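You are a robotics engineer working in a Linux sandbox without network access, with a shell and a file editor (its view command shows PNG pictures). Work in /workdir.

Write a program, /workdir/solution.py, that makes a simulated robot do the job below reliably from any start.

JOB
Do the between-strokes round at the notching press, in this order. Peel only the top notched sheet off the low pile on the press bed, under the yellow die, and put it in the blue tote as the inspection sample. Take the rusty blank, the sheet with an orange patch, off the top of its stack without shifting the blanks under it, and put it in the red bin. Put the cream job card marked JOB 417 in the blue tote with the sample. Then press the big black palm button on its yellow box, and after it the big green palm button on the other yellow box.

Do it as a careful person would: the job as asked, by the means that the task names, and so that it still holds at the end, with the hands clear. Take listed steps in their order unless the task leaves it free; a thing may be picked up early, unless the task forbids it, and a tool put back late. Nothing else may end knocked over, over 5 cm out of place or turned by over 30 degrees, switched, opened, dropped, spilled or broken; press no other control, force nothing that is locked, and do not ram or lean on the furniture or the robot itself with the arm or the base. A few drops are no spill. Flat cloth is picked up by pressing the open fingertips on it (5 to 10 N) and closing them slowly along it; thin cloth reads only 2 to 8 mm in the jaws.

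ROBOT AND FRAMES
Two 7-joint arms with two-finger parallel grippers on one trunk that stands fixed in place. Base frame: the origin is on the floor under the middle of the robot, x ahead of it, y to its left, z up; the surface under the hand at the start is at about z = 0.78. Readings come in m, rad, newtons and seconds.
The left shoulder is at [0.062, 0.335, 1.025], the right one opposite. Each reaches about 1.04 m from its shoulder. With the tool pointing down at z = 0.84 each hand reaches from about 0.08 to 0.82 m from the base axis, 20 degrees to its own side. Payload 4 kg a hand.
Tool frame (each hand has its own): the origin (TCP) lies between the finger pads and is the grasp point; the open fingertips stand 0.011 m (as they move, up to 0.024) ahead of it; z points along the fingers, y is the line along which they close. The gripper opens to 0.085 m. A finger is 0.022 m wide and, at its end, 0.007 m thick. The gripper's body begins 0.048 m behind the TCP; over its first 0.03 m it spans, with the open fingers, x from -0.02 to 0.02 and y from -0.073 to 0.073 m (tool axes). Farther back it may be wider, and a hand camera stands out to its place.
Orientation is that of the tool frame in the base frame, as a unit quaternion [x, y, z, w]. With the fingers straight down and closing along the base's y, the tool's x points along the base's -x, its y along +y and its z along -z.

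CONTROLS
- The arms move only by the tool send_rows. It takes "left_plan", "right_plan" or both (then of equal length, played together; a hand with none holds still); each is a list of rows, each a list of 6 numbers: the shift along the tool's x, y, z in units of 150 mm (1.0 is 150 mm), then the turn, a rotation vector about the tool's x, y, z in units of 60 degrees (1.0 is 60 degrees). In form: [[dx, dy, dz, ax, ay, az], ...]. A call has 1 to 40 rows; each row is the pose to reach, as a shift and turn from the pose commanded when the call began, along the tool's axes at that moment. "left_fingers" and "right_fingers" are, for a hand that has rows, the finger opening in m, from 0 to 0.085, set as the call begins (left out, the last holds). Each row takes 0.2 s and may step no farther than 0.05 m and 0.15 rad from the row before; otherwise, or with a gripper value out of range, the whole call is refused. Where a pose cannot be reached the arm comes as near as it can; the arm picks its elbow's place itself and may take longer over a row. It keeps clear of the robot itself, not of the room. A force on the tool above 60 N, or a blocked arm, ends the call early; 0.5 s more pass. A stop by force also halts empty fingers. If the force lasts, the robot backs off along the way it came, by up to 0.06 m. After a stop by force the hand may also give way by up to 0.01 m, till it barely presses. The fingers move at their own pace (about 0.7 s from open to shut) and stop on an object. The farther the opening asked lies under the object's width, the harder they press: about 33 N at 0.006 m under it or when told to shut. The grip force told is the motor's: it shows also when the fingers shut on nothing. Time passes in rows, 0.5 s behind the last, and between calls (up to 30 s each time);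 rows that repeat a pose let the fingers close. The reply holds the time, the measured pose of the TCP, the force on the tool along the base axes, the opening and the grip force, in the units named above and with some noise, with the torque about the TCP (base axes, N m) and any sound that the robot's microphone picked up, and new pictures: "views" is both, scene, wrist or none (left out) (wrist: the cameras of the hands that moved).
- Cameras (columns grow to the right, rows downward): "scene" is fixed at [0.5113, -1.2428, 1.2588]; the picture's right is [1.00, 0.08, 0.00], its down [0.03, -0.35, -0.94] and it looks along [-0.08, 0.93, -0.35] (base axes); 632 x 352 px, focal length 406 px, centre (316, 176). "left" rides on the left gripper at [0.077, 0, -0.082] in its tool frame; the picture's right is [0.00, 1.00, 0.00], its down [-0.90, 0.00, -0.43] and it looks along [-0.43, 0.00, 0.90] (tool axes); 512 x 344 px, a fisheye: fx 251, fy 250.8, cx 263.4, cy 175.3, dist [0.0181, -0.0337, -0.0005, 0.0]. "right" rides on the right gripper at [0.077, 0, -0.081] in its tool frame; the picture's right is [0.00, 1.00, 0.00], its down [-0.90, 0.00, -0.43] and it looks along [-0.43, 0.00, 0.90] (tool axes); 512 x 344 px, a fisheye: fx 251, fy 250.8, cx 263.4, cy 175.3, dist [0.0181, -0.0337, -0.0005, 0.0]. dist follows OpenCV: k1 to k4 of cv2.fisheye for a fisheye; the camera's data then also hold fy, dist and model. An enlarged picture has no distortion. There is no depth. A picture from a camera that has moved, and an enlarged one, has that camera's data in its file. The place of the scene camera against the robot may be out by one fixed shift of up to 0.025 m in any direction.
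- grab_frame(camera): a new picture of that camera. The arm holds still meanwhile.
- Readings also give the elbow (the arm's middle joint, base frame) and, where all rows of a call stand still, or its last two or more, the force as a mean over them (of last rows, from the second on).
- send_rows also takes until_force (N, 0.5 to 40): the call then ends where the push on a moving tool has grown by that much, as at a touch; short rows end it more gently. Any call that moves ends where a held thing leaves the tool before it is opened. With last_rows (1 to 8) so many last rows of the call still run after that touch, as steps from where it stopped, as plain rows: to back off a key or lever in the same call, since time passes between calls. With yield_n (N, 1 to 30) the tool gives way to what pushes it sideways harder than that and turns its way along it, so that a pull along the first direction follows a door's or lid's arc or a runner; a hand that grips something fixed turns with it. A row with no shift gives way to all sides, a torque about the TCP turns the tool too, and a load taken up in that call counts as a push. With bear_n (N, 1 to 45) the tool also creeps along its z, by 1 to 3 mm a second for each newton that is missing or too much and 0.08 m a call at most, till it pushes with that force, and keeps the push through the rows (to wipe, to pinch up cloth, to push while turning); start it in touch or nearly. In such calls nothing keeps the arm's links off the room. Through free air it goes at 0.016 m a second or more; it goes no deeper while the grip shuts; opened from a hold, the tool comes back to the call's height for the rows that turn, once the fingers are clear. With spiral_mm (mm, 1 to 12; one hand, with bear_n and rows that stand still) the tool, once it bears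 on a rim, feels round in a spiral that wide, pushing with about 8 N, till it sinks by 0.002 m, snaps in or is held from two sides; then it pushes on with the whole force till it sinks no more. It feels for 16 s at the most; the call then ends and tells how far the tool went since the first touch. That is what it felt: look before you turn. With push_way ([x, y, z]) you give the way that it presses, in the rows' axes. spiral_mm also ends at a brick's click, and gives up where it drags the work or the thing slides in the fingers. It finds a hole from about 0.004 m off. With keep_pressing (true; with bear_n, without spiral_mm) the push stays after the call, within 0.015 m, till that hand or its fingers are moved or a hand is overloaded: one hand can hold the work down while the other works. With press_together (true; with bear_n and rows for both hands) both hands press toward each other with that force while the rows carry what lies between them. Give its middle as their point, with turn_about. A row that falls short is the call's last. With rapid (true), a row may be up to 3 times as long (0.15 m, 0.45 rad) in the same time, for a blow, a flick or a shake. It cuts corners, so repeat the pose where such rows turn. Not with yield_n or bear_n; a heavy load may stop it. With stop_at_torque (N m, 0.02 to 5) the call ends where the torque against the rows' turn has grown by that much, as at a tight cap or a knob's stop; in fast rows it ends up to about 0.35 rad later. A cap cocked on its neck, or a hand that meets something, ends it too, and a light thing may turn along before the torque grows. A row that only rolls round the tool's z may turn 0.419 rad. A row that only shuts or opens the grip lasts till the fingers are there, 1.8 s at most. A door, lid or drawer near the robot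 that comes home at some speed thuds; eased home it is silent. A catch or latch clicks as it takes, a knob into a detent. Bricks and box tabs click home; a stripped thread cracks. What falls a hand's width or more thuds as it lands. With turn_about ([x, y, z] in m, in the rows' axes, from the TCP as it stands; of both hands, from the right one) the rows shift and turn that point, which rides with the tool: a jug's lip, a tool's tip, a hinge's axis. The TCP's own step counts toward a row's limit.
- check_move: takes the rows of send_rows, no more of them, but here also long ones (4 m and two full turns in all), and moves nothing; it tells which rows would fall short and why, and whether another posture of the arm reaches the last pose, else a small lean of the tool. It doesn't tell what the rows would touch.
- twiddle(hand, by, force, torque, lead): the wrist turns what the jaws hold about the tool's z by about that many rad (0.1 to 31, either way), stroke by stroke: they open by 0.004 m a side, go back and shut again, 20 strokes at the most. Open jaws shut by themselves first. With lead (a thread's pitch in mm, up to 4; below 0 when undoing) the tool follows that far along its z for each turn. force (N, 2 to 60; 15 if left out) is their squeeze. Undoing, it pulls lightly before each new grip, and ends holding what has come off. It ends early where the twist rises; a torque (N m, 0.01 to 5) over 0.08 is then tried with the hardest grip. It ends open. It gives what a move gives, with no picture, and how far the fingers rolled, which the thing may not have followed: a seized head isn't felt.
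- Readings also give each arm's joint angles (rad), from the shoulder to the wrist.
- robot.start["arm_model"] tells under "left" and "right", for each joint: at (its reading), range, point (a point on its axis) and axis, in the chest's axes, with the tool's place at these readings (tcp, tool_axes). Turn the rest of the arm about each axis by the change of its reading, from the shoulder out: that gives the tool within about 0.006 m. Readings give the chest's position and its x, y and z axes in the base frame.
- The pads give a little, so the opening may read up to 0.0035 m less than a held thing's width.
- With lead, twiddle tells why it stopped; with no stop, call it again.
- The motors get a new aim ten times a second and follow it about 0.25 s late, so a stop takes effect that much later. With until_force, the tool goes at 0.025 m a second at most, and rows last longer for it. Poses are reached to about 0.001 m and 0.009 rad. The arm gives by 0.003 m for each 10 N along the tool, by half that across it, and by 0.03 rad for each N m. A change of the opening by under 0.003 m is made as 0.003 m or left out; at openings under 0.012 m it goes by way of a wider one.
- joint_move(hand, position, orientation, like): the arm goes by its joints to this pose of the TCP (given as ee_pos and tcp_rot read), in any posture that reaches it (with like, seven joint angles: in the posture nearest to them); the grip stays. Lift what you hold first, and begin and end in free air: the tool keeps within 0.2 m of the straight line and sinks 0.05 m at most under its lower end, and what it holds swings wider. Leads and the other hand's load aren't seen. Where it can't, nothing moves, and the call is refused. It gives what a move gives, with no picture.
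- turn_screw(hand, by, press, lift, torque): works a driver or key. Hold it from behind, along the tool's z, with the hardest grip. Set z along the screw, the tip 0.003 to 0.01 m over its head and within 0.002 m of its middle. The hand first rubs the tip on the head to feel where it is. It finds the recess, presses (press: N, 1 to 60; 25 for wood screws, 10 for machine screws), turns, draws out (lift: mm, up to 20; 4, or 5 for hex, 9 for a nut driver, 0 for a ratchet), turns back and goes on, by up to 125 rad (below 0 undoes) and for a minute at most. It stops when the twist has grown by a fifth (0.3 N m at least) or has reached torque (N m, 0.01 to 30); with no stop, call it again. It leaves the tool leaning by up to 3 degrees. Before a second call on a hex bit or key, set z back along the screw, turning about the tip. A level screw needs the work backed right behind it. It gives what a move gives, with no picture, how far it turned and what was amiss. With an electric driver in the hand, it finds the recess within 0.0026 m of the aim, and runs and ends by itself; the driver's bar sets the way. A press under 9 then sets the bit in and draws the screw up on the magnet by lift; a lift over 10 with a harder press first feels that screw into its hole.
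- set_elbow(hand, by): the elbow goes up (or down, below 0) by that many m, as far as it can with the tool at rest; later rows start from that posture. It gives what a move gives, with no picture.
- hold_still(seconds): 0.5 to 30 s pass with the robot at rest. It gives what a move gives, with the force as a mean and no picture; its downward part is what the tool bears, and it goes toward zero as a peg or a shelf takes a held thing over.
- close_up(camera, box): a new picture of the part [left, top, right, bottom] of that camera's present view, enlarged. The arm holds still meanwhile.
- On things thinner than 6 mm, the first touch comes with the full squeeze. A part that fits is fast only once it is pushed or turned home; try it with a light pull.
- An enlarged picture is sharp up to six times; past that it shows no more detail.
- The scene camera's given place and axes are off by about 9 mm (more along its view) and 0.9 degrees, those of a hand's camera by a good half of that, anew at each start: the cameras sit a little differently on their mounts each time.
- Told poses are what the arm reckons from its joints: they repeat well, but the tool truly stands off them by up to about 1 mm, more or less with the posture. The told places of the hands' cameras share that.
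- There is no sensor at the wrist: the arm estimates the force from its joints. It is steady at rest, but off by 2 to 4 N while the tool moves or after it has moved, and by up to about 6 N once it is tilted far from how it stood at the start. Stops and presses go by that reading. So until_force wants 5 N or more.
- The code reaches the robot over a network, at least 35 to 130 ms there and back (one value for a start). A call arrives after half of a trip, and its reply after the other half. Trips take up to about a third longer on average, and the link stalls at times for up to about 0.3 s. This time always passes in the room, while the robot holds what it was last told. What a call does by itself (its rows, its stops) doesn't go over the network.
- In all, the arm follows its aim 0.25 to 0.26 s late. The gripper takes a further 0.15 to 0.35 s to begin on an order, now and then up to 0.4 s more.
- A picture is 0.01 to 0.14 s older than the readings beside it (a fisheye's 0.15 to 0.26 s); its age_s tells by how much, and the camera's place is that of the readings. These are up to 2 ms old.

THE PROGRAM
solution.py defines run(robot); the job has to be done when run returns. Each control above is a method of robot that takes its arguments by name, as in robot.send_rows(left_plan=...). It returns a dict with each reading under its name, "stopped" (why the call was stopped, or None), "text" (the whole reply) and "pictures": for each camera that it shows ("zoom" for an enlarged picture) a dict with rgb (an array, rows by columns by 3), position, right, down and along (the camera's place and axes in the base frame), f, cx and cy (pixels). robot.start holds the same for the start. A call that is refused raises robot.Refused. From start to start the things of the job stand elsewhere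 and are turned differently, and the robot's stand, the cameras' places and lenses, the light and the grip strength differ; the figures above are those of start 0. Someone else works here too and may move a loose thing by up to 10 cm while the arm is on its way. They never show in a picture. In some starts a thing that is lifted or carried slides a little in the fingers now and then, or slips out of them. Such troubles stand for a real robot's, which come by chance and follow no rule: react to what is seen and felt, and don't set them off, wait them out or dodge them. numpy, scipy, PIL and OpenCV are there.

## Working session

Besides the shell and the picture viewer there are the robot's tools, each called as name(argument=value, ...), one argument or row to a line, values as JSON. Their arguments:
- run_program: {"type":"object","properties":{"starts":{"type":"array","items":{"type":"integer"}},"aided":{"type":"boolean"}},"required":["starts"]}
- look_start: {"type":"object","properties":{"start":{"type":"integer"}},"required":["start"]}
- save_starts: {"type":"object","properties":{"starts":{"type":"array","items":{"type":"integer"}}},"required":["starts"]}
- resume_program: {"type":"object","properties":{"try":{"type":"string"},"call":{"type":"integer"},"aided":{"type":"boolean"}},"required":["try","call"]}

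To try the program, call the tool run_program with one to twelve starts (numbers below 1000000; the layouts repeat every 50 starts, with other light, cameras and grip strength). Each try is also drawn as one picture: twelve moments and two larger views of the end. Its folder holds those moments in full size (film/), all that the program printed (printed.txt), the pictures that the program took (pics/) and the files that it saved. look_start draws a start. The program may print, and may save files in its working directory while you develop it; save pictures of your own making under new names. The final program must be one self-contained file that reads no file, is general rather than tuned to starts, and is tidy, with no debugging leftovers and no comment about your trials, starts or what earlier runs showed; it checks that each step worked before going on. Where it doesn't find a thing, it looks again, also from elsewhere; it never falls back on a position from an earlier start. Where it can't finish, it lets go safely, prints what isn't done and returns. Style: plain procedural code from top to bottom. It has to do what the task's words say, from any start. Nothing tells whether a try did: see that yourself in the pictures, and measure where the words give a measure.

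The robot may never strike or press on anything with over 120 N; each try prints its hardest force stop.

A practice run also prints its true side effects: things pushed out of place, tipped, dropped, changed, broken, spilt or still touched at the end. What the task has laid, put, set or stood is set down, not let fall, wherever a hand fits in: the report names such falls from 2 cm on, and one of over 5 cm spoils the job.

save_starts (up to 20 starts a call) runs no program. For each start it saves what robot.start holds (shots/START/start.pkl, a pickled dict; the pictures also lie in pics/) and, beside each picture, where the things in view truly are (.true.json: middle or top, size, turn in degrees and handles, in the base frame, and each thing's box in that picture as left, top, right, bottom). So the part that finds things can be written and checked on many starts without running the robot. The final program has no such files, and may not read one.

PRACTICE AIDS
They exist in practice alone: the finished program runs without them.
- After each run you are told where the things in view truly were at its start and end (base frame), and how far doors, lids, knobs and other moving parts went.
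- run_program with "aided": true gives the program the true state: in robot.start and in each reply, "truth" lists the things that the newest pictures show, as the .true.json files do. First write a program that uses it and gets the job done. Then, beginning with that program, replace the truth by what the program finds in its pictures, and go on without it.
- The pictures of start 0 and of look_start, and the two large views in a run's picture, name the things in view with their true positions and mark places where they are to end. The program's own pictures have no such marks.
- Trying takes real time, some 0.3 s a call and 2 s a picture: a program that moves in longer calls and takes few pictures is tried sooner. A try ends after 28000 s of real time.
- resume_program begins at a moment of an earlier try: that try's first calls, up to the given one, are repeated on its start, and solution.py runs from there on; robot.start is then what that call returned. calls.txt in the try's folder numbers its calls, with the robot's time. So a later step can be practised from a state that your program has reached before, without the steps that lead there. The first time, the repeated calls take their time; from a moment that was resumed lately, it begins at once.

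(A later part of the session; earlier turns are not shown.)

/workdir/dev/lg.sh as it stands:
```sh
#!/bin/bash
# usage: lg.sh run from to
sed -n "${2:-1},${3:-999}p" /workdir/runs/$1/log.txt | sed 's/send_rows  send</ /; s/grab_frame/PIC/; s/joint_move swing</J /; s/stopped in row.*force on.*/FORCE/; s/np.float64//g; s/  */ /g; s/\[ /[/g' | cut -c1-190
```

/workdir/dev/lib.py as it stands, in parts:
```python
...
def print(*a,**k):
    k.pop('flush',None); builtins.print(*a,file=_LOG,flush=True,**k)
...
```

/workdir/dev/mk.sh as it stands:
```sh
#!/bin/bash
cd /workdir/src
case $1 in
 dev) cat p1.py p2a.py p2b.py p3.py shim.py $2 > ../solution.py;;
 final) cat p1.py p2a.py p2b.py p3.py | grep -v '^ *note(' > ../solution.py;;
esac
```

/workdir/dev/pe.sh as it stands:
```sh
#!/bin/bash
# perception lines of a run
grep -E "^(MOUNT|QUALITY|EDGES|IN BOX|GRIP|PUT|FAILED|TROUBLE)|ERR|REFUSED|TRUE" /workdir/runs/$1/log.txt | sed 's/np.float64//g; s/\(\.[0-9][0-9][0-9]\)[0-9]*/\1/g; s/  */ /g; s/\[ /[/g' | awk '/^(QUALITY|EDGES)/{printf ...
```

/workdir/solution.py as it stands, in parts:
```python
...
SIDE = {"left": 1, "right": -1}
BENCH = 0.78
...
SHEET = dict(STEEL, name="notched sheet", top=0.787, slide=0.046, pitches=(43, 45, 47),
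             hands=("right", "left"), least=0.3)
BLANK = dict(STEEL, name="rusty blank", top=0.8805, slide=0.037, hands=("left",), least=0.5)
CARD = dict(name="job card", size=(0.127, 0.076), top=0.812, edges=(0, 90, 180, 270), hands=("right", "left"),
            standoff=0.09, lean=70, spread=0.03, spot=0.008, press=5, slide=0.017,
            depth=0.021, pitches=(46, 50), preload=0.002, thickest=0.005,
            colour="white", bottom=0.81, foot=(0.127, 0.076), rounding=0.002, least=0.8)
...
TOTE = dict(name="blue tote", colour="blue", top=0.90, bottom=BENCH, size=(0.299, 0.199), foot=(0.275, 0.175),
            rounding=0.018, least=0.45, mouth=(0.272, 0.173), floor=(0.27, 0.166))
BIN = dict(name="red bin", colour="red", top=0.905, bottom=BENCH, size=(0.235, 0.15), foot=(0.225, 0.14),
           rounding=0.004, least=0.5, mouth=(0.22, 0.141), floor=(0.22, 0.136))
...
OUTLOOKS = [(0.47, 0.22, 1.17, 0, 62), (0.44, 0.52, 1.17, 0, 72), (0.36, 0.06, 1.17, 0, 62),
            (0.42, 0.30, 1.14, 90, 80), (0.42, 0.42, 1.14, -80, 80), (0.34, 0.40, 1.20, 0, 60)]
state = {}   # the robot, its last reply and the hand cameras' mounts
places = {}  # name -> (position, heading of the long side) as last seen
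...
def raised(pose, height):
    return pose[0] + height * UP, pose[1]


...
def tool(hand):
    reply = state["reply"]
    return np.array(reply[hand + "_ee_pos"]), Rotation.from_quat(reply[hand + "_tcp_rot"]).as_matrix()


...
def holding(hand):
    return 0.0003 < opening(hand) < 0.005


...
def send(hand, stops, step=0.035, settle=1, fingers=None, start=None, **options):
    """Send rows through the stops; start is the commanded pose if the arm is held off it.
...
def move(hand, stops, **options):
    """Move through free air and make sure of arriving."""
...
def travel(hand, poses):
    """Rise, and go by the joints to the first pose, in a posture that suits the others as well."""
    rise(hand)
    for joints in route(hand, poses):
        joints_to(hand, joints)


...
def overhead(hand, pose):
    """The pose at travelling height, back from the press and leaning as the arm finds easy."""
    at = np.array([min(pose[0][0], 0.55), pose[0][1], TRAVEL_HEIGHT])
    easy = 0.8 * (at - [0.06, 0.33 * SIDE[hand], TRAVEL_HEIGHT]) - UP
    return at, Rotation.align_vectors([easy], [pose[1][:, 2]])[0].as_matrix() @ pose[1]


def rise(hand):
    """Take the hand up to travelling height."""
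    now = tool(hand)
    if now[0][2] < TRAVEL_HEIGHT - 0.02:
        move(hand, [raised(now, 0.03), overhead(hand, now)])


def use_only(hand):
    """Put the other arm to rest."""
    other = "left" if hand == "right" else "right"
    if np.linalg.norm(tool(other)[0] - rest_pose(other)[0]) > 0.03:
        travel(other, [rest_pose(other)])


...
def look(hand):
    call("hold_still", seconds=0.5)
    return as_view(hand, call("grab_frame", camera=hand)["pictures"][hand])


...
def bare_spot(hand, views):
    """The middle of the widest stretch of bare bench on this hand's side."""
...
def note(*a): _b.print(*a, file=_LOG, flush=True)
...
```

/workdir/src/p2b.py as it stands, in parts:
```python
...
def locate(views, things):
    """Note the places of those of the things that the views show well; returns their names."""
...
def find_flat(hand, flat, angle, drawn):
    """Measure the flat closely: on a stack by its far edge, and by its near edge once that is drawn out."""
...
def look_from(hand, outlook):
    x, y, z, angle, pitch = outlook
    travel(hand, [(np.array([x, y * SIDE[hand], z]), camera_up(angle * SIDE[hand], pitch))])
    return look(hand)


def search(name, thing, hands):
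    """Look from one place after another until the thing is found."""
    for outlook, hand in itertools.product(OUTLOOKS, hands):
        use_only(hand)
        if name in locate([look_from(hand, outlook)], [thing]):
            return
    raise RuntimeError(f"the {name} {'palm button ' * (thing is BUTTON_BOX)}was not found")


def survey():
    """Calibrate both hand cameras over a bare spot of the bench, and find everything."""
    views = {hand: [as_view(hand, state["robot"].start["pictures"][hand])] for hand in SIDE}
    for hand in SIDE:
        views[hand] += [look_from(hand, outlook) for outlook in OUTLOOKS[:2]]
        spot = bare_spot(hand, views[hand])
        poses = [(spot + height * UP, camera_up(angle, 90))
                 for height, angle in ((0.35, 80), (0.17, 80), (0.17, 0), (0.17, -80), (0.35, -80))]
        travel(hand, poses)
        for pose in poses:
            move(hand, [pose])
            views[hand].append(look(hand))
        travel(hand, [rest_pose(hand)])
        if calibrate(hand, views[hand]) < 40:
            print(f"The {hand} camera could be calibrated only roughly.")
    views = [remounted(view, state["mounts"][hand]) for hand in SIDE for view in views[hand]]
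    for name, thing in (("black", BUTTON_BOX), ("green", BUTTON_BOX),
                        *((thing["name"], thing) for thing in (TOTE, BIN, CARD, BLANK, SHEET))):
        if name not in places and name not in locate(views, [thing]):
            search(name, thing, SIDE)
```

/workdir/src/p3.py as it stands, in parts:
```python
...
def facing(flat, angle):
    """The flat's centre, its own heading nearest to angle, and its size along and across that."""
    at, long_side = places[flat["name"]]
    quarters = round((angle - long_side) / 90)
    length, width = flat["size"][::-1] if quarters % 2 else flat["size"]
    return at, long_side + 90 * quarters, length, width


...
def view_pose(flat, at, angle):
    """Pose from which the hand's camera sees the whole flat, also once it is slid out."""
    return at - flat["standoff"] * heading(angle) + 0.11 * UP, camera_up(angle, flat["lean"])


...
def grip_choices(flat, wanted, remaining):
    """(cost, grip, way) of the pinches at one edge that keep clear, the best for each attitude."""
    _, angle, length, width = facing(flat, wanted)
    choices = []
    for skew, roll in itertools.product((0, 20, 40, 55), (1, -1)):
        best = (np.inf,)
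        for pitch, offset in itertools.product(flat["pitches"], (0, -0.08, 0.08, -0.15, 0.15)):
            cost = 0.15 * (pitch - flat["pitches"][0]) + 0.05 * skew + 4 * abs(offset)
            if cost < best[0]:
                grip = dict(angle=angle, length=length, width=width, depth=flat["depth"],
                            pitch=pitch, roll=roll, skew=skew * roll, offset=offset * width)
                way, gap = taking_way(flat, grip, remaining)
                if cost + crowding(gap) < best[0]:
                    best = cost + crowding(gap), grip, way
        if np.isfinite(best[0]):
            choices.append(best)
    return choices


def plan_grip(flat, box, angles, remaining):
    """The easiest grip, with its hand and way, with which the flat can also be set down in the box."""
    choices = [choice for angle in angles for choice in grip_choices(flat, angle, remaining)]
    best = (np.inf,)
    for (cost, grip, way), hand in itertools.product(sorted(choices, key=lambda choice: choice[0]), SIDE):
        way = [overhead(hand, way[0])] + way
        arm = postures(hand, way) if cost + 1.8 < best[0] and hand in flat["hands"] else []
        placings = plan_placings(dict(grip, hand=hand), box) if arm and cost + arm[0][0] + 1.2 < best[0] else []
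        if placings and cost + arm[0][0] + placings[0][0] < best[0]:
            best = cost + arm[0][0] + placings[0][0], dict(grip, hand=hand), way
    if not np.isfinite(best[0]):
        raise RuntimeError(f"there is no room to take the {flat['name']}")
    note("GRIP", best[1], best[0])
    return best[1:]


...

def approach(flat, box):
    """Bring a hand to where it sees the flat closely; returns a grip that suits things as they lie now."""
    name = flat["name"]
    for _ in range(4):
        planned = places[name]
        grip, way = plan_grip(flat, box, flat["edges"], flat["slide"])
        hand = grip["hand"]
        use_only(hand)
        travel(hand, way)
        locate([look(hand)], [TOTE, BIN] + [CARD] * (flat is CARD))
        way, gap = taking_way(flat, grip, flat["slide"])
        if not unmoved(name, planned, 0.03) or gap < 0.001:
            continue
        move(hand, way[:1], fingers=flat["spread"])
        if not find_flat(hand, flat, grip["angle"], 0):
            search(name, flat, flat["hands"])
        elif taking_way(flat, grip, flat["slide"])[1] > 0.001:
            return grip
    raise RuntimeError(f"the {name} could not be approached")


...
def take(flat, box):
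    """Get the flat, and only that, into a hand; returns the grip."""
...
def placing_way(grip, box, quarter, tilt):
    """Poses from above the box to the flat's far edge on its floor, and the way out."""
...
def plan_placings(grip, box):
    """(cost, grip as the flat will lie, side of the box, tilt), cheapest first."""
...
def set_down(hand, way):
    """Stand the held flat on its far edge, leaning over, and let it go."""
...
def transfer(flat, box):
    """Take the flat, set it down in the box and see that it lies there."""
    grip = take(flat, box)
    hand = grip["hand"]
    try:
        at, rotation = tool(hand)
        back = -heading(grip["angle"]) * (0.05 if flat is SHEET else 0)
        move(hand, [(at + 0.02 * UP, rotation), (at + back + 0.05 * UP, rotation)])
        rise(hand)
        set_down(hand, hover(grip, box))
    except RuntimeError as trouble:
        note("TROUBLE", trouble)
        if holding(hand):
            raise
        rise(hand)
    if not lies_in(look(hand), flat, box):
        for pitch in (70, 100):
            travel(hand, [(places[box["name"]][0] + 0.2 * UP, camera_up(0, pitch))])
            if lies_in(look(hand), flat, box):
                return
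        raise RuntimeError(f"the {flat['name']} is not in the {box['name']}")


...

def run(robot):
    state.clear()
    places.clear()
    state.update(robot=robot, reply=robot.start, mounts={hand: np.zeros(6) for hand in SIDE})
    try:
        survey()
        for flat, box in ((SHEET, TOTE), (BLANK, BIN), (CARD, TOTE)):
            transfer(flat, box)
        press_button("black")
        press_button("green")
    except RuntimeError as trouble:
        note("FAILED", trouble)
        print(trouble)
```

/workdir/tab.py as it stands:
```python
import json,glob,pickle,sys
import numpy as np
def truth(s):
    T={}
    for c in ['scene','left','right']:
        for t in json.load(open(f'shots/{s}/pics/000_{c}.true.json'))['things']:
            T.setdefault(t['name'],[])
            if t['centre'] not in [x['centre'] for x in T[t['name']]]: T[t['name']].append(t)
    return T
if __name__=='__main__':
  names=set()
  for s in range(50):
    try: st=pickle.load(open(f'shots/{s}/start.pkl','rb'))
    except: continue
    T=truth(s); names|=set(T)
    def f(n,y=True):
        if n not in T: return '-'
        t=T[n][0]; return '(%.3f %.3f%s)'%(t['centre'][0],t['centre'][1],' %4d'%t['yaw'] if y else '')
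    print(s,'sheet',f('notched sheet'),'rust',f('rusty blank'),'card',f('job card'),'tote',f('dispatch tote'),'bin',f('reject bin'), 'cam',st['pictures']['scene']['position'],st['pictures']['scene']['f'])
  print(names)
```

```bash
cd /workdir; python3 - <<'EOF'
p='src/p2b.py'; s=open(p).read()
s=s.replace('''    """Look from one place after another until the thing is found."""
    for outlook, hand in itertools.product(OUTLOOKS, hands):
        use_only(hand)
        if name in locate([look_from(hand, outlook)], [thing]):
            return
''','''    """Look from one place after another, first near where it last was, until the thing is found."""
    tries = list(itertools.product(hands, OUTLOOKS))
    if name in places:
        x, y, _ = places[name][0]
        nearby = [(hand, (np.clip(x - 0.06, 0.28, 0.55), y * SIDE[hand], 1.17, 0, 72)) for hand in hands]
        tries = [(hand, outlook) for hand, outlook in nearby if outlook[1] > -0.2][:1] + tries
    for hand, outlook in tries:
        use_only(hand)
        if name in locate([look_from(hand, outlook)], [thing]):
            return
''')
s=s.replace('''    for hand in SIDE:
        views[hand] += [look_from''','''    for hand in SIDE:
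        send(hand, [tool(hand)], fingers=0.016)
        views[hand] += [look_from''')
s=s.replace('''        spot = bare_spot(hand, views[hand])
''','''        spot = bare_spot(hand, views[hand])
        places[hand + " spot"] = spot, 90
''')
open(p,'w').write(s)

p='src/p3.py'; s=open(p).read()
s=s.replace('''    """The easiest grip, with its hand and way, with which the flat can also be set down in the box."""''','''    """The easiest grip, if any, with its hand and way, with which the flat can also be set down in the box."""''')
s=s.replace('''    best = (np.inf,)
    for (cost, grip, way), hand in''','''    best = np.inf, None, None
    for (cost, grip, way), hand in''')
s=s.replace('''    if not np.isfinite(best[0]):
        raise RuntimeError(f"there is no room to take the {flat['name']}")
''','')
s=s.replace('''def approach(flat, box):''','''def inspect(flat):
    """Measure the flat, and the boxes near it, from close by."""
    hand = flat["hands"][0]
    at, angle, _, _ = facing(flat, 0)
    view = raised(view_pose(flat, at, angle), 0.02)
    use_only(hand)
    travel(hand, [overhead(hand, view), view])
    locate([look(hand)], (TOTE, BIN))
    move(hand, [view])
    find_flat(hand, flat, angle, 0)


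def approach(flat, box):''')
s=s.replace('''        hand = grip["hand"]
        use_only(hand)
        travel(hand, way)
''','''        if not grip:
            inspect(flat)
            continue
        hand = grip["hand"]
        use_only(hand)
        travel(hand, way)
''')
s=s.replace('''    raise RuntimeError(f"the {name} could not be approached")''','''    raise RuntimeError(f"no way was found to take the {name}")''')
s=s.replace('''    grip = take(flat, box)
    hand = grip["hand"]
    try:''','''    grip = state["grip"] = take(flat, box)
    hand = grip["hand"]
    try:''')
s=s[:s.index('def run(robot):')]+'''# ---------------------------------------------------------------- the round

def let_go():
    """Lay whatever a hand still holds on the bare bench, and take both hands up."""
    for hand in SIDE:
        rise(hand)
        if holding(hand) and "grip" in state:
            spot = dict(name=hand + " spot", top=BENCH + 0.04, floor=(0.22, 0.22))
            for _, held, quarter, tilt in plan_placings(state["grip"], spot)[:1]:
                way = placing_way(held, spot, quarter, tilt)
                travel(hand, way)
                set_down(hand, way)


def run(robot):
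    state.clear()
    places.clear()
    state.update(robot=robot, reply=robot.start, mounts={hand: np.zeros(6) for hand in SIDE})
    steps = [("the notched sheet into the blue tote", transfer, SHEET, TOTE),
             ("the rusty blank into the red bin", transfer, BLANK, BIN),
             ("the job card into the blue tote", transfer, CARD, TOTE),
             ("pressing the black palm button", press_button, "black"),
             ("pressing the green palm button", press_button, "green")]
    try:
        survey()
        while steps:
            _, action, *things = steps[0]
            action(*things)
            del steps[0]
        print("The round is done.")
    except (RuntimeError, robot.Refused) as trouble:
        note("FAILED", trouble)
        print(f"Stopped: {trouble}. Not done: {'; '.join(step[0] for step in steps)}.")
        try:
            let_go()
        except (RuntimeError, robot.Refused) as further:
            print(f"The hands could not be cleared: {further}.")
'''
open(p,'w').write(s)
EOF
dev/mk.sh dev; python3 -c "import ast;ast.parse(open('solution.py').read())"
```

```text
(no output)
```

run_program(
  starts=[188,191,102,200,201,203],
  aided=true,
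)

```text
start 188: the program ran to its end; ended at 197 s after 98 calls; force stops 0; side effects: none; picture: runs/035_start188/film.png
truly, at the start (base frame, m): notched sheet middle [0.819, -0.103, 0.787], turned -77.0 degrees; dispatch tote middle [0.367, -0.309, 0.84], turned 71.0 degrees; rusty blank middle [0.702, 0.334, 0.88], turned -90.0 degrees; reject bin middle [0.285, 0.346, 0.842], turned 178.0 degrees; job card middle [0.3, 0.076, 0.811], turned -90.0 degrees; black palm button middle [0.535, 0.08, 0.849], slid to -0.0 (shut 0.0, open 0.006); green palm button middle [0.535, -0.3, 0.849], slid to -0.0 (shut 0.0, open 0.006); counter reset button middle [0.515, 0.255, 0.852], slid to -0.0 (shut 0.0, open 0.005); sanding block middle [0.3, 0.076, 0.795], turned -90.0 degrees; mode selector middle [0.53, 0.35, 0.854], turned to 0.0 degrees (shut 0.0, open 60.0)
truly, at the end (base frame, m): notched sheet middle [0.805, -0.104, 0.787], turned -75.0 degrees; dispatch tote middle [0.367, -0.309, 0.84], turned 71.0 degrees; rusty blank middle [0.702, 0.334, 0.88], turned -90.0 degrees; reject bin middle [0.285, 0.346, 0.842], turned 178.0 degrees; job card middle [0.3, 0.076, 0.811], turned -90.0 degrees; black palm button middle [0.535, 0.08, 0.849], slid to -0.0 (shut 0.0, open 0.006); green palm button middle [0.535, -0.3, 0.849], slid to -0.0 (shut 0.0, open 0.006); shank nut middle [0.939, -0.149, 1.039], turned to 0.0 degrees (shut 0.0, open 360.0); big spanner middle [0.255, 0.774, 0.785], turned -88.0 degrees; marker pen middle [0.35, 0.75, 0.789], turned -82.0 degrees; notched sheet middle [0.807, -0.097, 0.781], turned -82.0 degrees; notched sheet middle [0.812, -0.096, 0.783], turned -82.0 degrees; notched sheet middle [0.815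, -0.097, 0.785], turned -81.0 degrees; notched sheet middle [0.811, -0.094, 0.782], turned -83.0 degrees; notched sheet middle [0.816, -0.1, 0.786], turned -78.0 degrees; emergency stop knob middle [0.535, 0.53, 0.869], slid to 0.0 (shut 0.0, open 0.008)
truly, parts that move: black palm button slides from 0 (shut) to 6 (open) mm: -0 at the start, -0 to -0 on the way, -0 at the end; green palm button slides from 0 (shut) to 6 (open) mm: -0 at the start, -0 to -0 on the way, -0 at the end; counter reset button slides from 0 (shut) to 5 (open) mm: -0 at the start, -0 to -0 on the way, -0 at the end; mode selector turns from 0 (shut) to 60 (open) degrees: 0 at the start, 0 to 0 on the way, 0 at the end; stop button slides from 0 (shut) to 5 (open) mm: -0 at the start, -0 to -0 on the way, -0 at the end; start button slides from 0 (shut) to 5 (open) mm: -0 at the start, -0 to -0 on the way, -0 at the end; emergency stop knob slides from 0 (shut) to 8 (open) mm: 0 at the start, 0 to 0 on the way, 0 at the end; mains isolator turns from 0 (shut) to 90 (open) degrees: 90 at the start, 90 to 90 on the way, 90 at the end
Stopped: the notched sheet could not be pinched. Not done: the notched sheet into the blue tote; the rusty blank into the red bin; the job card into the blue tote; pressing the black palm button; pressing the green palm button.

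start 191: the program ran to its end; ended at 180 s after 82 calls; force stops 0; side effects: none; picture: runs/035_start191/film.png
truly, at the start (base frame, m): notched sheet middle [0.819, -0.103, 0.787], turned -77.0 degrees; dispatch tote middle [0.461, -0.138, 0.84], turned 180.0 degrees; rusty blank middle [0.702, 0.334, 0.88], turned -90.0 degrees; reject bin middle [0.353, 0.472, 0.842], turned 90.0 degrees; job card middle [0.3, 0.054, 0.811], turned -90.0 degrees; black palm button middle [0.535, 0.08, 0.849], slid to -0.0 (shut 0.0, open 0.006); green palm button middle [0.535, -0.3, 0.849], slid to -0.0 (shut 0.0, open 0.006); counter reset button middle [0.515, 0.255, 0.852], slid to -0.0 (shut 0.0, open 0.005); mode selector middle [0.53, 0.35, 0.854], turned to 0.0 degrees (shut 0.0, open 60.0); stop button middle [0.52, 0.415, 0.852], slid to -0.0 (shut 0.0, open 0.005); start button middle [0.52, 0.465, 0.852], slid to -0.0 (shut 0.0, open 0.005); mains isolator middle [0.43, -0.78, 0.863], turned to 90.0 degrees (shut 0.0, open 90.0); sanding block middle [0.3, 0.054, 0.795], turned -90.0 degrees; emergency stop knob middle [0.535, 0.53, 0.869], slid to 0.0 (shut 0.0, open 0.008); steel blank middle [0.702, 0.334, 0.879], turned -91.0 degrees; steel blank middle [0.702, 0.334, 0.879], turned -91.0 degrees
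truly, at the end (base frame, m): notched sheet middle [0.811, -0.102, 0.787], turned -76.0 degrees; dispatch tote middle [0.461, -0.138, 0.84], turned 180.0 degrees; rusty blank middle [0.702, 0.334, 0.88], turned -90.0 degrees; reject bin middle [0.353, 0.472, 0.842], turned 90.0 degrees; job card middle [0.3, 0.054, 0.811], turned -90.0 degrees; black palm button middle [0.535, 0.08, 0.849], slid to -0.0 (shut 0.0, open 0.006); green palm button middle [0.535, -0.3, 0.849], slid to -0.0 (shut 0.0, open 0.006); shank nut middle [0.939, -0.149, 1.039], turned to 0.0 degrees (shut 0.0, open 360.0); big spanner middle [0.255, 0.774, 0.785], turned -88.0 degrees; marker pen middle [0.35, 0.75, 0.789], turned -82.0 degrees; notched sheet middle [0.807, -0.097, 0.781], turned -82.0 degrees; notched sheet middle [0.81, -0.098, 0.783], turned -81.0 degrees; notched sheet middle [0.813, -0.099, 0.784], turned -80.0 degrees; notched sheet middle [0.812, -0.096, 0.783], turned -82.0 degrees; notched sheet middle [0.816, -0.097, 0.785], turned -81.0 degrees; notched sheet middle [0.811, -0.094, 0.782], turned -83.0 degrees
truly, parts that move: black palm button slides from 0 (shut) to 6 (open) mm: -0 at the start, -0 to -0 on the way, -0 at the end; green palm button slides from 0 (shut) to 6 (open) mm: -0 at the start, -0 to -0 on the way, -0 at the end; counter reset button slides from 0 (shut) to 5 (open) mm: -0 at the start, -0 to -0 on the way, -0 at the end; mode selector turns from 0 (shut) to 60 (open) degrees: 0 at the start, 0 to 0 on the way, 0 at the end; stop button slides from 0 (shut) to 5 (open) mm: -0 at the start, -0 to -0 on the way, -0 at the end; start button slides from 0 (shut) to 5 (open) mm: -0 at the start, -0 to -0 on the way, -0 at the end; mains isolator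 turns from 0 (shut) to 90 (open) degrees: 90 at the start, 90 to 90 on the way, 90 at the end; emergency stop knob slides from 0 (shut) to 8 (open) mm: 0 at the start, 0 to 0 on the way, 0 at the end
Stopped: the notched sheet could not be pinched. Not done: the notched sheet into the blue tote; the rusty blank into the red bin; the job card into the blue tote; pressing the black palm button; pressing the green palm button.

start 102: the program ran to its end; ended at 384 s after 195 calls; force stops 0; side effects: none; picture: runs/035_start102/film.png
truly, at the start (base frame, m): notched sheet middle [0.819, -0.203, 0.787], turned -77.0 degrees; dispatch tote middle [0.374, -0.329, 0.84], turned 85.0 degrees; rusty blank middle [0.702, 0.234, 0.88], turned -90.0 degrees; reject bin middle [0.333, 0.248, 0.842], turned 3.0 degrees; job card middle [0.3, -0.071, 0.811], turned -90.0 degrees; black palm button middle [0.535, -0.02, 0.849], slid to -0.0 (shut 0.0, open 0.006); green palm button middle [0.535, -0.4, 0.849], slid to -0.0 (shut 0.0, open 0.006); counter reset button middle [0.515, 0.155, 0.852], slid to -0.0 (shut 0.0, open 0.005); mode selector middle [0.53, 0.25, 0.854], turned to 0.0 degrees (shut 0.0, open 60.0); stop button middle [0.52, 0.315, 0.852], slid to -0.0 (shut 0.0, open 0.005); sanding block middle [0.3, -0.071, 0.795], turned -90.0 degrees; start button middle [0.52, 0.365, 0.852], slid to -0.0 (shut 0.0, open 0.005)
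truly, at the end (base frame, m): notched sheet middle [0.394, -0.329, 0.784], turned -94.0 degrees; dispatch tote middle [0.374, -0.329, 0.84], turned 85.0 degrees; rusty blank middle [0.332, 0.246, 0.784], turned -87.0 degrees; reject bin middle [0.333, 0.248, 0.843], turned 3.0 degrees; job card middle [0.381, -0.263, 0.786], turned 177.0 degrees; black palm button middle [0.535, -0.02, 0.849], slid to -0.0 (shut 0.0, open 0.006); green palm button middle [0.535, -0.4, 0.849], slid to -0.0 (shut 0.0, open 0.006); big spanner middle [0.255, 0.674, 0.785], turned -88.0 degrees; marker pen middle [0.35, 0.65, 0.789], turned -82.0 degrees; sanding block middle [0.309, -0.072, 0.795], turned -91.0 degrees
truly, parts that move: black palm button slides from 0 (shut) to 6 (open) mm: -0 at the start, -0 to -0 on the way, -0 at the end; green palm button slides from 0 (shut) to 6 (open) mm: -0 at the start, -0 to -0 on the way, -0 at the end; counter reset button slides from 0 (shut) to 5 (open) mm: -0 at the start, -0 to -0 on the way, -0 at the end; mode selector turns from 0 (shut) to 60 (open) degrees: 0 at the start, 0 to 0 on the way, 0 at the end; stop button slides from 0 (shut) to 5 (open) mm: -0 at the start, -0 to -0 on the way, -0 at the end; start button slides from 0 (shut) to 5 (open) mm: -0 at the start, -0 to -0 on the way, -0 at the end; emergency stop knob slides from 0 (shut) to 8 (open) mm: 0 at the start, 0 to 0 on the way, 0 at the end; mains isolator turns from 0 (shut) to 90 (open) degrees: 90 at the start, 90 to 90 on the way, 90 at the end
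Stopped: the job card is not in the blue tote. Not done: the job card into the blue tote; pressing the black palm button; pressing the green palm button.

start 200: the program ran to its end; ended at 386 s after 191 calls; force stops 0; side effects: none; picture: runs/035_start200/film.png
truly, at the start (base frame, m): notched sheet middle [0.869, -0.153, 0.787], turned -77.0 degrees; dispatch tote middle [0.415, -0.668, 0.84], turned 27.0 degrees; rusty blank middle [0.752, 0.284, 0.88], turned -90.0 degrees; reject bin middle [0.361, -0.059, 0.842], turned 71.0 degrees; job card middle [0.35, -0.267, 0.811], turned -90.0 degrees; black palm button middle [0.585, 0.03, 0.849], slid to -0.0 (shut 0.0, open 0.006); green palm button middle [0.585, -0.35, 0.849], slid to -0.0 (shut 0.0, open 0.006); counter reset button middle [0.565, 0.205, 0.852], slid to -0.0 (shut 0.0, open 0.005); sanding block middle [0.35, -0.267, 0.795], turned -90.0 degrees; mode selector middle [0.58, 0.3, 0.854], turned to 0.0 degrees (shut 0.0, open 60.0); stop button middle [0.57, 0.365, 0.852], slid to -0.0 (shut 0.0, open 0.005); steel blank middle [0.752, 0.284, 0.879], turned -91.0 degrees; steel blank middle [0.752, 0.284, 0.879], turned -91.0 degrees
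truly, at the end (base frame, m): notched sheet middle [0.423, -0.684, 0.784], turned -153.0 degrees; dispatch tote middle [0.415, -0.668, 0.84], turned 27.0 degrees; rusty blank middle [0.359, -0.058, 0.784], turned 160.0 degrees; reject bin middle [0.361, -0.06, 0.843], turned 71.0 degrees; job card middle [0.469, -0.642, 0.786], turned -153.0 degrees; black palm button middle [0.585, 0.03, 0.849], slid to -0.0 (shut 0.0, open 0.006); green palm button middle [0.585, -0.35, 0.849], slid to -0.0 (shut 0.0, open 0.006); sanding block middle [0.351, -0.277, 0.795], turned -90.0 degrees; big spanner middle [0.305, 0.724, 0.785], turned -88.0 degrees; marker pen middle [0.4, 0.7, 0.789], turned -82.0 degrees
truly, parts that move: black palm button slides from 0 (shut) to 6 (open) mm: -0 at the start, -0 to 6 on the way, -0 at the end; green palm button slides from 0 (shut) to 6 (open) mm: -0 at the start, -0 to 6 on the way, -0 at the end; counter reset button slides from 0 (shut) to 5 (open) mm: -0 at the start, -0 to -0 on the way, -0 at the end; mode selector turns from 0 (shut) to 60 (open) degrees: 0 at the start, 0 to 0 on the way, 0 at the end; stop button slides from 0 (shut) to 5 (open) mm: -0 at the start, -0 to -0 on the way, -0 at the end; start button slides from 0 (shut) to 5 (open) mm: -0 at the start, -0 to -0 on the way, -0 at the end; emergency stop knob slides from 0 (shut) to 8 (open) mm: 0 at the start, 0 to 0 on the way, 0 at the end; mains isolator turns from 0 (shut) to 90 (open) degrees: 90 at the start, 90 to 90 on the way, 90 at the end
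The round is done.

start 201: the program ran to its end; ended at 374 s after 186 calls; force stops 0; side effects: none; picture: runs/035_start201/film.png
truly, at the start (base frame, m): notched sheet middle [0.819, -0.153, 0.787], turned -77.0 degrees; dispatch tote middle [0.33, -0.59, 0.84], turned 8.0 degrees; rusty blank middle [0.702, 0.284, 0.88], turned -90.0 degrees; reject bin middle [0.316, 0.354, 0.842], turned 137.0 degrees; job card middle [0.338, -0.09, 0.811], turned -90.0 degrees; black palm button middle [0.535, 0.03, 0.849], slid to -0.0 (shut 0.0, open 0.006); green palm button middle [0.535, -0.35, 0.849], slid to -0.0 (shut 0.0, open 0.006); counter reset button middle [0.515, 0.205, 0.852], slid to -0.0 (shut 0.0, open 0.005); sanding block middle [0.338, -0.09, 0.795], turned -90.0 degrees; mode selector middle [0.53, 0.3, 0.854], turned to 0.0 degrees (shut 0.0, open 60.0); stop button middle [0.52, 0.365, 0.852], slid to -0.0 (shut 0.0, open 0.005)
truly, at the end (base frame, m): notched sheet middle [0.333, -0.607, 0.784], turned -173.0 degrees; dispatch tote middle [0.33, -0.59, 0.84], turned 8.0 degrees; rusty blank middle [0.312, 0.355, 0.784], turned 47.0 degrees; reject bin middle [0.316, 0.354, 0.843], turned 137.0 degrees; job card middle [0.392, -0.582, 0.786], turned -172.0 degrees; black palm button middle [0.535, 0.03, 0.849], slid to -0.0 (shut 0.0, open 0.006); green palm button middle [0.535, -0.35, 0.849], slid to -0.0 (shut 0.0, open 0.006); big spanner middle [0.255, 0.724, 0.785], turned -88.0 degrees; marker pen middle [0.35, 0.7, 0.789], turned -82.0 degrees; shank nut middle [0.939, -0.199, 1.039], turned to 0.0 degrees (shut 0.0, open 360.0)
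truly, parts that move: black palm button slides from 0 (shut) to 6 (open) mm: -0 at the start, -0 to 6 on the way, -0 at the end; green palm button slides from 0 (shut) to 6 (open) mm: -0 at the start, -0 to 6 on the way, -0 at the end; counter reset button slides from 0 (shut) to 5 (open) mm: -0 at the start, -0 to -0 on the way, -0 at the end; mode selector turns from 0 (shut) to 60 (open) degrees: 0 at the start, 0 to 0 on the way, 0 at the end; stop button slides from 0 (shut) to 5 (open) mm: -0 at the start, -0 to -0 on the way, -0 at the end; start button slides from 0 (shut) to 5 (open) mm: -0 at the start, -0 to -0 on the way, -0 at the end; emergency stop knob slides from 0 (shut) to 8 (open) mm: 0 at the start, 0 to 0 on the way, 0 at the end; mains isolator turns from 0 (shut) to 90 (open) degrees: 90 at the start, 90 to 90 on the way, 90 at the end
The round is done.

start 203: the program ran to its end; ended at 391 s after 202 calls; force stops 0; side effects: none; picture: runs/035_start203/film.png
truly, at the start (base frame, m): notched sheet middle [0.819, -0.203, 0.787], turned -77.0 degrees; dispatch tote middle [0.391, -0.385, 0.84], turned -90.0 degrees; rusty blank middle [0.702, 0.234, 0.88], turned -90.0 degrees; reject bin middle [0.374, 0.365, 0.842], turned 176.0 degrees; job card middle [0.3, -0.029, 0.811], turned -90.0 degrees; black palm button middle [0.535, -0.02, 0.849], slid to -0.0 (shut 0.0, open 0.006); green palm button middle [0.535, -0.4, 0.849], slid to -0.0 (shut 0.0, open 0.006); counter reset button middle [0.515, 0.155, 0.852], slid to -0.0 (shut 0.0, open 0.005); mode selector middle [0.53, 0.25, 0.854], turned to 0.0 degrees (shut 0.0, open 60.0); stop button middle [0.52, 0.315, 0.852], slid to -0.0 (shut 0.0,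 open 0.005); start button middle [0.52, 0.365, 0.852], slid to -0.0 (shut 0.0, open 0.005); steel blank middle [0.702, 0.234, 0.879], turned -91.0 degrees; steel blank middle [0.702, 0.234, 0.879], turned -91.0 degrees; steel blank middle [0.701, 0.235, 0.875], turned -92.0 degrees; steel blank middle [0.703, 0.234, 0.877], turned -91.0 degrees; steel blank middle [0.702, 0.235, 0.876], turned -91.0 degrees
truly, at the end (base frame, m): notched sheet middle [0.408, -0.384, 0.784], turned -91.0 degrees; dispatch tote middle [0.391, -0.385, 0.84], turned -90.0 degrees; rusty blank middle [0.372, 0.366, 0.784], turned -94.0 degrees; reject bin middle [0.375, 0.365, 0.843], turned 176.0 degrees; job card middle [0.392, -0.321, 0.786], turned 179.0 degrees; black palm button middle [0.535, -0.02, 0.849], slid to -0.0 (shut 0.0, open 0.006); green palm button middle [0.535, -0.4, 0.849], slid to -0.0 (shut 0.0, open 0.006); big spanner middle [0.255, 0.674, 0.785], turned -88.0 degrees; marker pen middle [0.35, 0.65, 0.789], turned -82.0 degrees; shank nut middle [0.939, -0.249, 1.039], turned to 0.0 degrees (shut 0.0, open 360.0)
truly, parts that move: black palm button slides from 0 (shut) to 6 (open) mm: -0 at the start, -0 to 6 on the way, -0 at the end; green palm button slides from 0 (shut) to 6 (open) mm: -0 at the start, -0 to 6 on the way, -0 at the end; counter reset button slides from 0 (shut) to 5 (open) mm: -0 at the start, -0 to -0 on the way, -0 at the end; mode selector turns from 0 (shut) to 60 (open) degrees: 0 at the start, 0 to 0 on the way, 0 at the end; stop button slides from 0 (shut) to 5 (open) mm: -0 at the start, -0 to -0 on the way, -0 at the end; start button slides from 0 (shut) to 5 (open) mm: -0 at the start, -0 to -0 on the way, -0 at the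 end; emergency stop knob slides from 0 (shut) to 8 (open) mm: 0 at the start, 0 to 0 on the way, 0 at the end; mains isolator turns from 0 (shut) to 90 (open) degrees: 90 at the start, 90 to 90 on the way, 90 at the end
The round is done.
```

```bash
cd /workdir; dev/pe.sh 035_start188; dev/pe.sh 035_start191; dev/pe.sh 035_start102 | grep "IN BOX"; for r in 200 201 203; do dev/pe.sh 035_start$r | grep -E "IN BOX" | tr '\n' ' '; done
```

```text
MOUNT left [1.135 4.086 -3.860] [-0.217 -0.026 0.184] 1169 1825
MOUNT right [-2.684 3.156 -11.834] [-0.087 0.340 -0.084] 698 1190
Q black 0.809 ERR [-0.3 0. ] 0.0
Q green 0.745 ERR [0.4 -2.3] 0.0
Q blue tote 0.894 ERR [-0.4 -0.4] 0.2
Q red bin 0.817 ERR [-0.6 -1. ] 0.2
Q job card 0.982 ERR [-0.7 -0.7] 0.4
Q rusty blank 0.712 ERR [0.1 -0.6] 0.0
Q notched sheet 0.489 ERR [-24.7 1.1] 5.0
GRIP {angle: 18, length: 0.12, width: 0.185, depth: 0.031, pitch: 45, roll: 1, skew: 0, offset: 0.0, hand: right} 3.508
EDGES [0.426 3.423 0.037 1.696] ERR [-7.1 35.2] -2.0
 TRUE notched sheet [0.785, -0.109, 0.787] -73.0 tilt 0
EDGES [5.099 0.070 0.047 1.883] ERR [-4.6 9.6] 0.0
 TRUE notched sheet [0.781, -0.111, 0.787] -74.0 tilt 0
EDGES [5.510 0.111 2.257 1.091] ERR [-1.7 -1.1] 0.0
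EDGES [5.632 0.132 2.704 1.173] ERR [-2.1 -1.6] 0.0
 TRUE notched sheet [0.775, -0.112, 0.787] -75.0 tilt 0
EDGES [5.857 0.100 2.503 1.487] ERR [-1.7 -1.8] 0.0
 TRUE notched sheet [0.805, -0.104, 0.787] -75.0 tilt 0
EDGES [1.751 0.074 0.190 1.868]FAILED the notched sheet could not be pinched
MOUNT left [0.506 -2.652 -0.791] [-0.150 0.024 -0.147] 969 1952
MOUNT right [0.863 -3.753 1.992] [0.108 -0.017 -0.149] 1223 2235
Q black 0.675 ERR [-1.4 1.5] 0.0
Q green 0.671 ERR [0.4 0.6] 0.0
Q blue tote 0.630 ERR [0.8 2.2] 1.4
Q red bin 0.547 ERR [1. 0.2] 0.4
Q job card 0.946 ERR [-0.7 -2. ] 0.4
Q rusty blank 0.661 ERR [-1.5 0.5] 0.0
Q notched sheet 0.509 ERR [-0.2 1.1] 0.0
GRIP {angle: 13, length: 0.12, width: 0.185, depth: 0.031, pitch: 47, roll: 1, skew: 55, offset: -0.027, hand: right} 10.302
EDGES [0.139 3.973 2.436 0.140] ERR [-0.2 0.3] 0.0
 TRUE notched sheet [0.785, -0.11, 0.787] -77.0 tilt 0
EDGES [5.866 0.072 3.609 1.345] ERR [-1.6 -0.3] 0.0
 TRUE notched sheet [0.776, -0.113, 0.787] -77.0 tilt 0
EDGES [5.832 0.132 4.226 1.414] ERR [-1.9 0.7] 0.0
 TRUE notched sheet [0.811, -0.102, 0.787] -76.0 tilt 0
EDGES [1.117 0.343 0.631 2.823]FAILED the notched sheet could not be pinched
IN BOX 1.022
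IN BOX 1.038
IN BOX 0.0
IN BOX 0.145
IN BOX 0.0
IN BOX 0.921 IN BOX 1.088 IN BOX 0.912 IN BOX 0.952 IN BOX 1.069 IN BOX 0.045 IN BOX 0.759 IN BOX 1.060 IN BOX 1.070 IN BOX 0.156 
```

```bash
cd /workdir; grep -n "pinch_up" runs/035_start188/log.txt | head -1; dev/lg.sh 035_start188 | grep -A14 -m1 "pinch_up"; echo; dev/lg.sh 035_start191 | grep -A14 -m1 "pinch_up"; echo; dev/lg.sh 035_start200 | grep -A9 -m1 "pinch_up"
```

```text
97: 87 176.4 r send_rows  send<move<pinch_up [ 0.7004 -0.1341  0.824 ] F [-1.8  2.9  2.4] w 0.0396 0.0  
 87 176.4 r move<pinch_up [0.7004 -0.1341 0.824 ] F [-1.8 2.9 2.4] w 0.0396 0.0 
 88 178.2 r move<pinch_up [0.7281 -0.1258 0.7949] F [-0.9 1.3 1.1] w 0.0396 0.0 
 89 180.2 r touch<pinch_up [0.7287 -0.1254 0.788 ] F [-1.3 1. 3.2] w 0.0396 1.0 the force on the tool change
 90 181.4 r pinch_up<take [0.7288 -0.1253 0.7866] F [-1.5 0.5 9. ] w 0.0403 3.2 
 91 182.9 r pinch_up<take [0.7308 -0.1246 0.7927] F [-3.4 0.7 12.9] w 0.0247 31.2 
 92 184.2 r pinch_up<take [0.7277 -0.1252 0.8029] F [-1.5 2. 0.7] w 0.0 21.2 the held thing left the tool
 93 186.1 r pinch_up<take [0.7275 -0.1252 0.8029] F [-1.9 1.3 1.3] w 0.0389 0.1 
 94 188.7 r pinch_up<take [0.7007 -0.1333 0.9145] F [-1.6 2.9 1.1] w 0.0389 0.1 
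 95 192.8 r move<take [0.6783 -0.0938 0.896 ] F [-1.1 1.5 1. ] w 0.0852 0.0 
 97 194.1 r PIC look<find_flat<take [0.6784 -0.0938 0.8964] F [-1. 1.5 1. ] w 0.0852 0.1 
 TRUE notched sheet [0.805, -0.104, 0.787] -75.0 tilt 0
EDGES [1.7516 0.0744 0.1909 1.8683]
FAILED the notched sheet could not be pinched
 98 196.8 r move<rise [0.5494 -0.0933 1.1307] F [-0.5 0.1 1.6] w 0.0852 0.1 

 71 158.5 r move<pinch_up [0.7108 -0.1651 0.8242] F [0.6 2.4 0.3] w 0.0413 0.0 
 72 160.3 r move<pinch_up [0.7388 -0.1584 0.7944] F [1.2 1.5 -1. ] w 0.0413 0.2 
 73 162.3 r touch<pinch_up [0.7394 -0.1584 0.7875] F [1. 1.7 2.1] w 0.0416 0.3 the force on the tool change
 74 163.5 r pinch_up<take [0.7397 -0.158 0.7869] F [0.4 0.8 8.9] w 0.042 2.9 
 75 165.3 r pinch_up<take [0.741 -0.158 0.7968] F [-3.1 1.5 17.4] w 0.0119 41.7 
 76 166.3 r pinch_up<take [0.74 -0.1589 0.7974] F [0. 2.2 0.2] w 0.0 29.6 the held thing left the tool
 77 168.3 r pinch_up<take [0.74 -0.1587 0.7975] F [0.1 2.4 0. ] w 0.0416 0.1 
 78 170.8 r pinch_up<take [0.7116 -0.1657 0.9142] F [0.4 0.8 -2.8] w 0.0416 0.0 
 79 175.6 r move<take [0.6862 -0.1335 0.897 ] F [0.4 0. 0.2] w 0.0847 0.1 
 81 176.7 r PIC look<find_flat<take [0.6861 -0.1332 0.8969] F [0.4 -0.2 0.2] w 0.0847 0.1 
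 TRUE notched sheet [0.811, -0.102, 0.787] -76.0 tilt 0
EDGES [1.117 0.3437 0.6317 2.8231]
FAILED the notched sheet could not be pinched
 82 179.5 r move<rise [0.5496 -0.1327 1.1299] F [0.6 0.7 -0.3] w 0.0847 0.1 

 64 150.9 r move<pinch_up [0.7501 -0.1807 0.8229] F [0.5 0.8 -0.6] w 0.0365 0.1 
 65 152.7 r move<pinch_up [0.7785 -0.1733 0.7949] F [0.3 0.8 -2.1] w 0.0365 0.0 
 66 155.0 r touch<pinch_up [0.7794 -0.1727 0.7877] F [1.2 -0.2 0.1] w 0.0367 0.9 the force on the tool change
 67 156.2 r pinch_up<take [0.7791 -0.1731 0.7868] F [1.7 0. 5.9] w 0.0375 3.3 
 68 158.0 r pinch_up<take [0.7817 -0.1729 0.7933] F [-0.7 0.3 9.3] w 0.0235 31.8 
 69 162.1 r pinch_up<take [0.806 -0.1671 0.864 ] F [0.4 1.1 -0.5] w 0.0008 24.7 
 HELD notched sheet [0. -0. 0.054]
 70 163.6 r move<transfer [0.7571 -0.1772 0.9132] F [1.6 1.5 -2.9] w 0.0008 25.1 
 HELD notched sheet [0.001 -0. 0.054]
 71 166.6 r move<rise [0.5489 -0.1771 1.1306] F [-1.1 1.3 -1.2] w 0.0008 24.7 
```

```bash
cd /workdir; cat /tmp/c.py | head -40; grep -n -i "pitch" runs/010_start1/solution.py | head -12; ls dev; ls shots/0
```

```text
import sys,pickle,types,time
sys.path.insert(0,'/workdir')
from tab import truth
exec(''.join(open('/workdir/src/'+f).read() for f in ['p1.py','p2_truth.py','p3.py']).replace('box["rim"]','box["top"]'))
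note=lambda *a:None
rng=np.random.default_rng(1)
from collections import Counter
C=Counter()
for s in range(0,50,4):
    st=pickle.load(open(f'/workdir/shots/{s}/start.pkl','rb')); state.update(robot=types.SimpleNamespace(start=st),reply=dict(st)); places.clear()
    T={'truth':[t for v in truth(s).values() for t in v]}
    for n in ["blue tote","red bin","black","green","job card","notched sheet","rusty blank"]: from_truth(n,T)
    if 'black' not in places: places['black']=(places['notched sheet'][0]+[-0.284,0.183,0.07],0)
    for h in SIDE: state['reply'][h+'_joint angles']=postures(h,[rest_pose(h)])[0][1]
    for flat,box in ((SHEET,TOTE),(BLANK,BIN),(CARD,TOTE)):
        o=plan_grips(flat,box,flat['hands'],flat['edges'],flat['slide']); c,g,way=o[0]; h=g['hand']
        _,held,q,t=plan_placings(g,box)[0]; pw=placing_way(held,box,q,t)
        at,a,L,_=facing(flat,g['angle']); up=overhead(h,way[-1])
        seeds=rng.uniform([-1.5,0,-1,.6,-3,-1.8,-3],[1.5,1,1,2,3,1.8,3],(60,7)); J,ok=inverse(h,seeds,up,40); J=J[ok]; J=J[np.argsort(strain(h,J))]
        res=[]
        for j in list(J[J[:,5]>0][:2])+list(J[J[:,5]<0][:3]):
            state['reply'][h+'_joint angles']=j; state['reply'][h+'_width']=0.001; t0=time.time()
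            try: r=route(h,pw); k='%s%d%s'%('-+'[int(j[5]>0)],len(r),'-+'[int(r[-1][5]>0)])
            except RuntimeError: k='NONE'
            res.append(k+'(%.1f)'%(time.time()-t0)); C[k]+=1
        state['reply'][h+'_joint angles']=postures(h,[rest_pose(h)])[0][1]
        print(s,flat['name'][:4],h[0],*res,flush=True)
print(C)
66:def pitched(u,deg,roll):
140:    R=pitched(u,th,0)
156:    R=pitched(u,th0,roll); R1=pitched(u,th1,roll)
164:        Rk=pitched(u,th0+(th1-th0)*k/8,roll); way.append((on_pad(edge(ph*k/8),Rk,w,d),Rk))
179:    R=pitched(u,th,roll); wc=d*np.tan(t); w=wc+0.012
203:            def at(th,up,back=0): R=pitched(u,th,roll); return far+up*Z-back*u-R@np.array([side,0,reach]),R
219:        R=pitched(u,55,0)
220:        swing(h,[(c-0.2*u+0.2*Z,R),(c,R),(c-0.1*u+0.05*Z,R),(c-0.1*u,pitched(u,45,90))])
blk.py
coll.py
e1.py
e10.py
e2.py
e3.py
e4.py
e5.py
e6.py
e7.py
e8.py
e9.py
fr.py
grid.py
kin.py
lg.sh
lib.py
mk.sh
mont.py
offline.py
pe.sh
steps.py
study.py
pics
start.pkl
```

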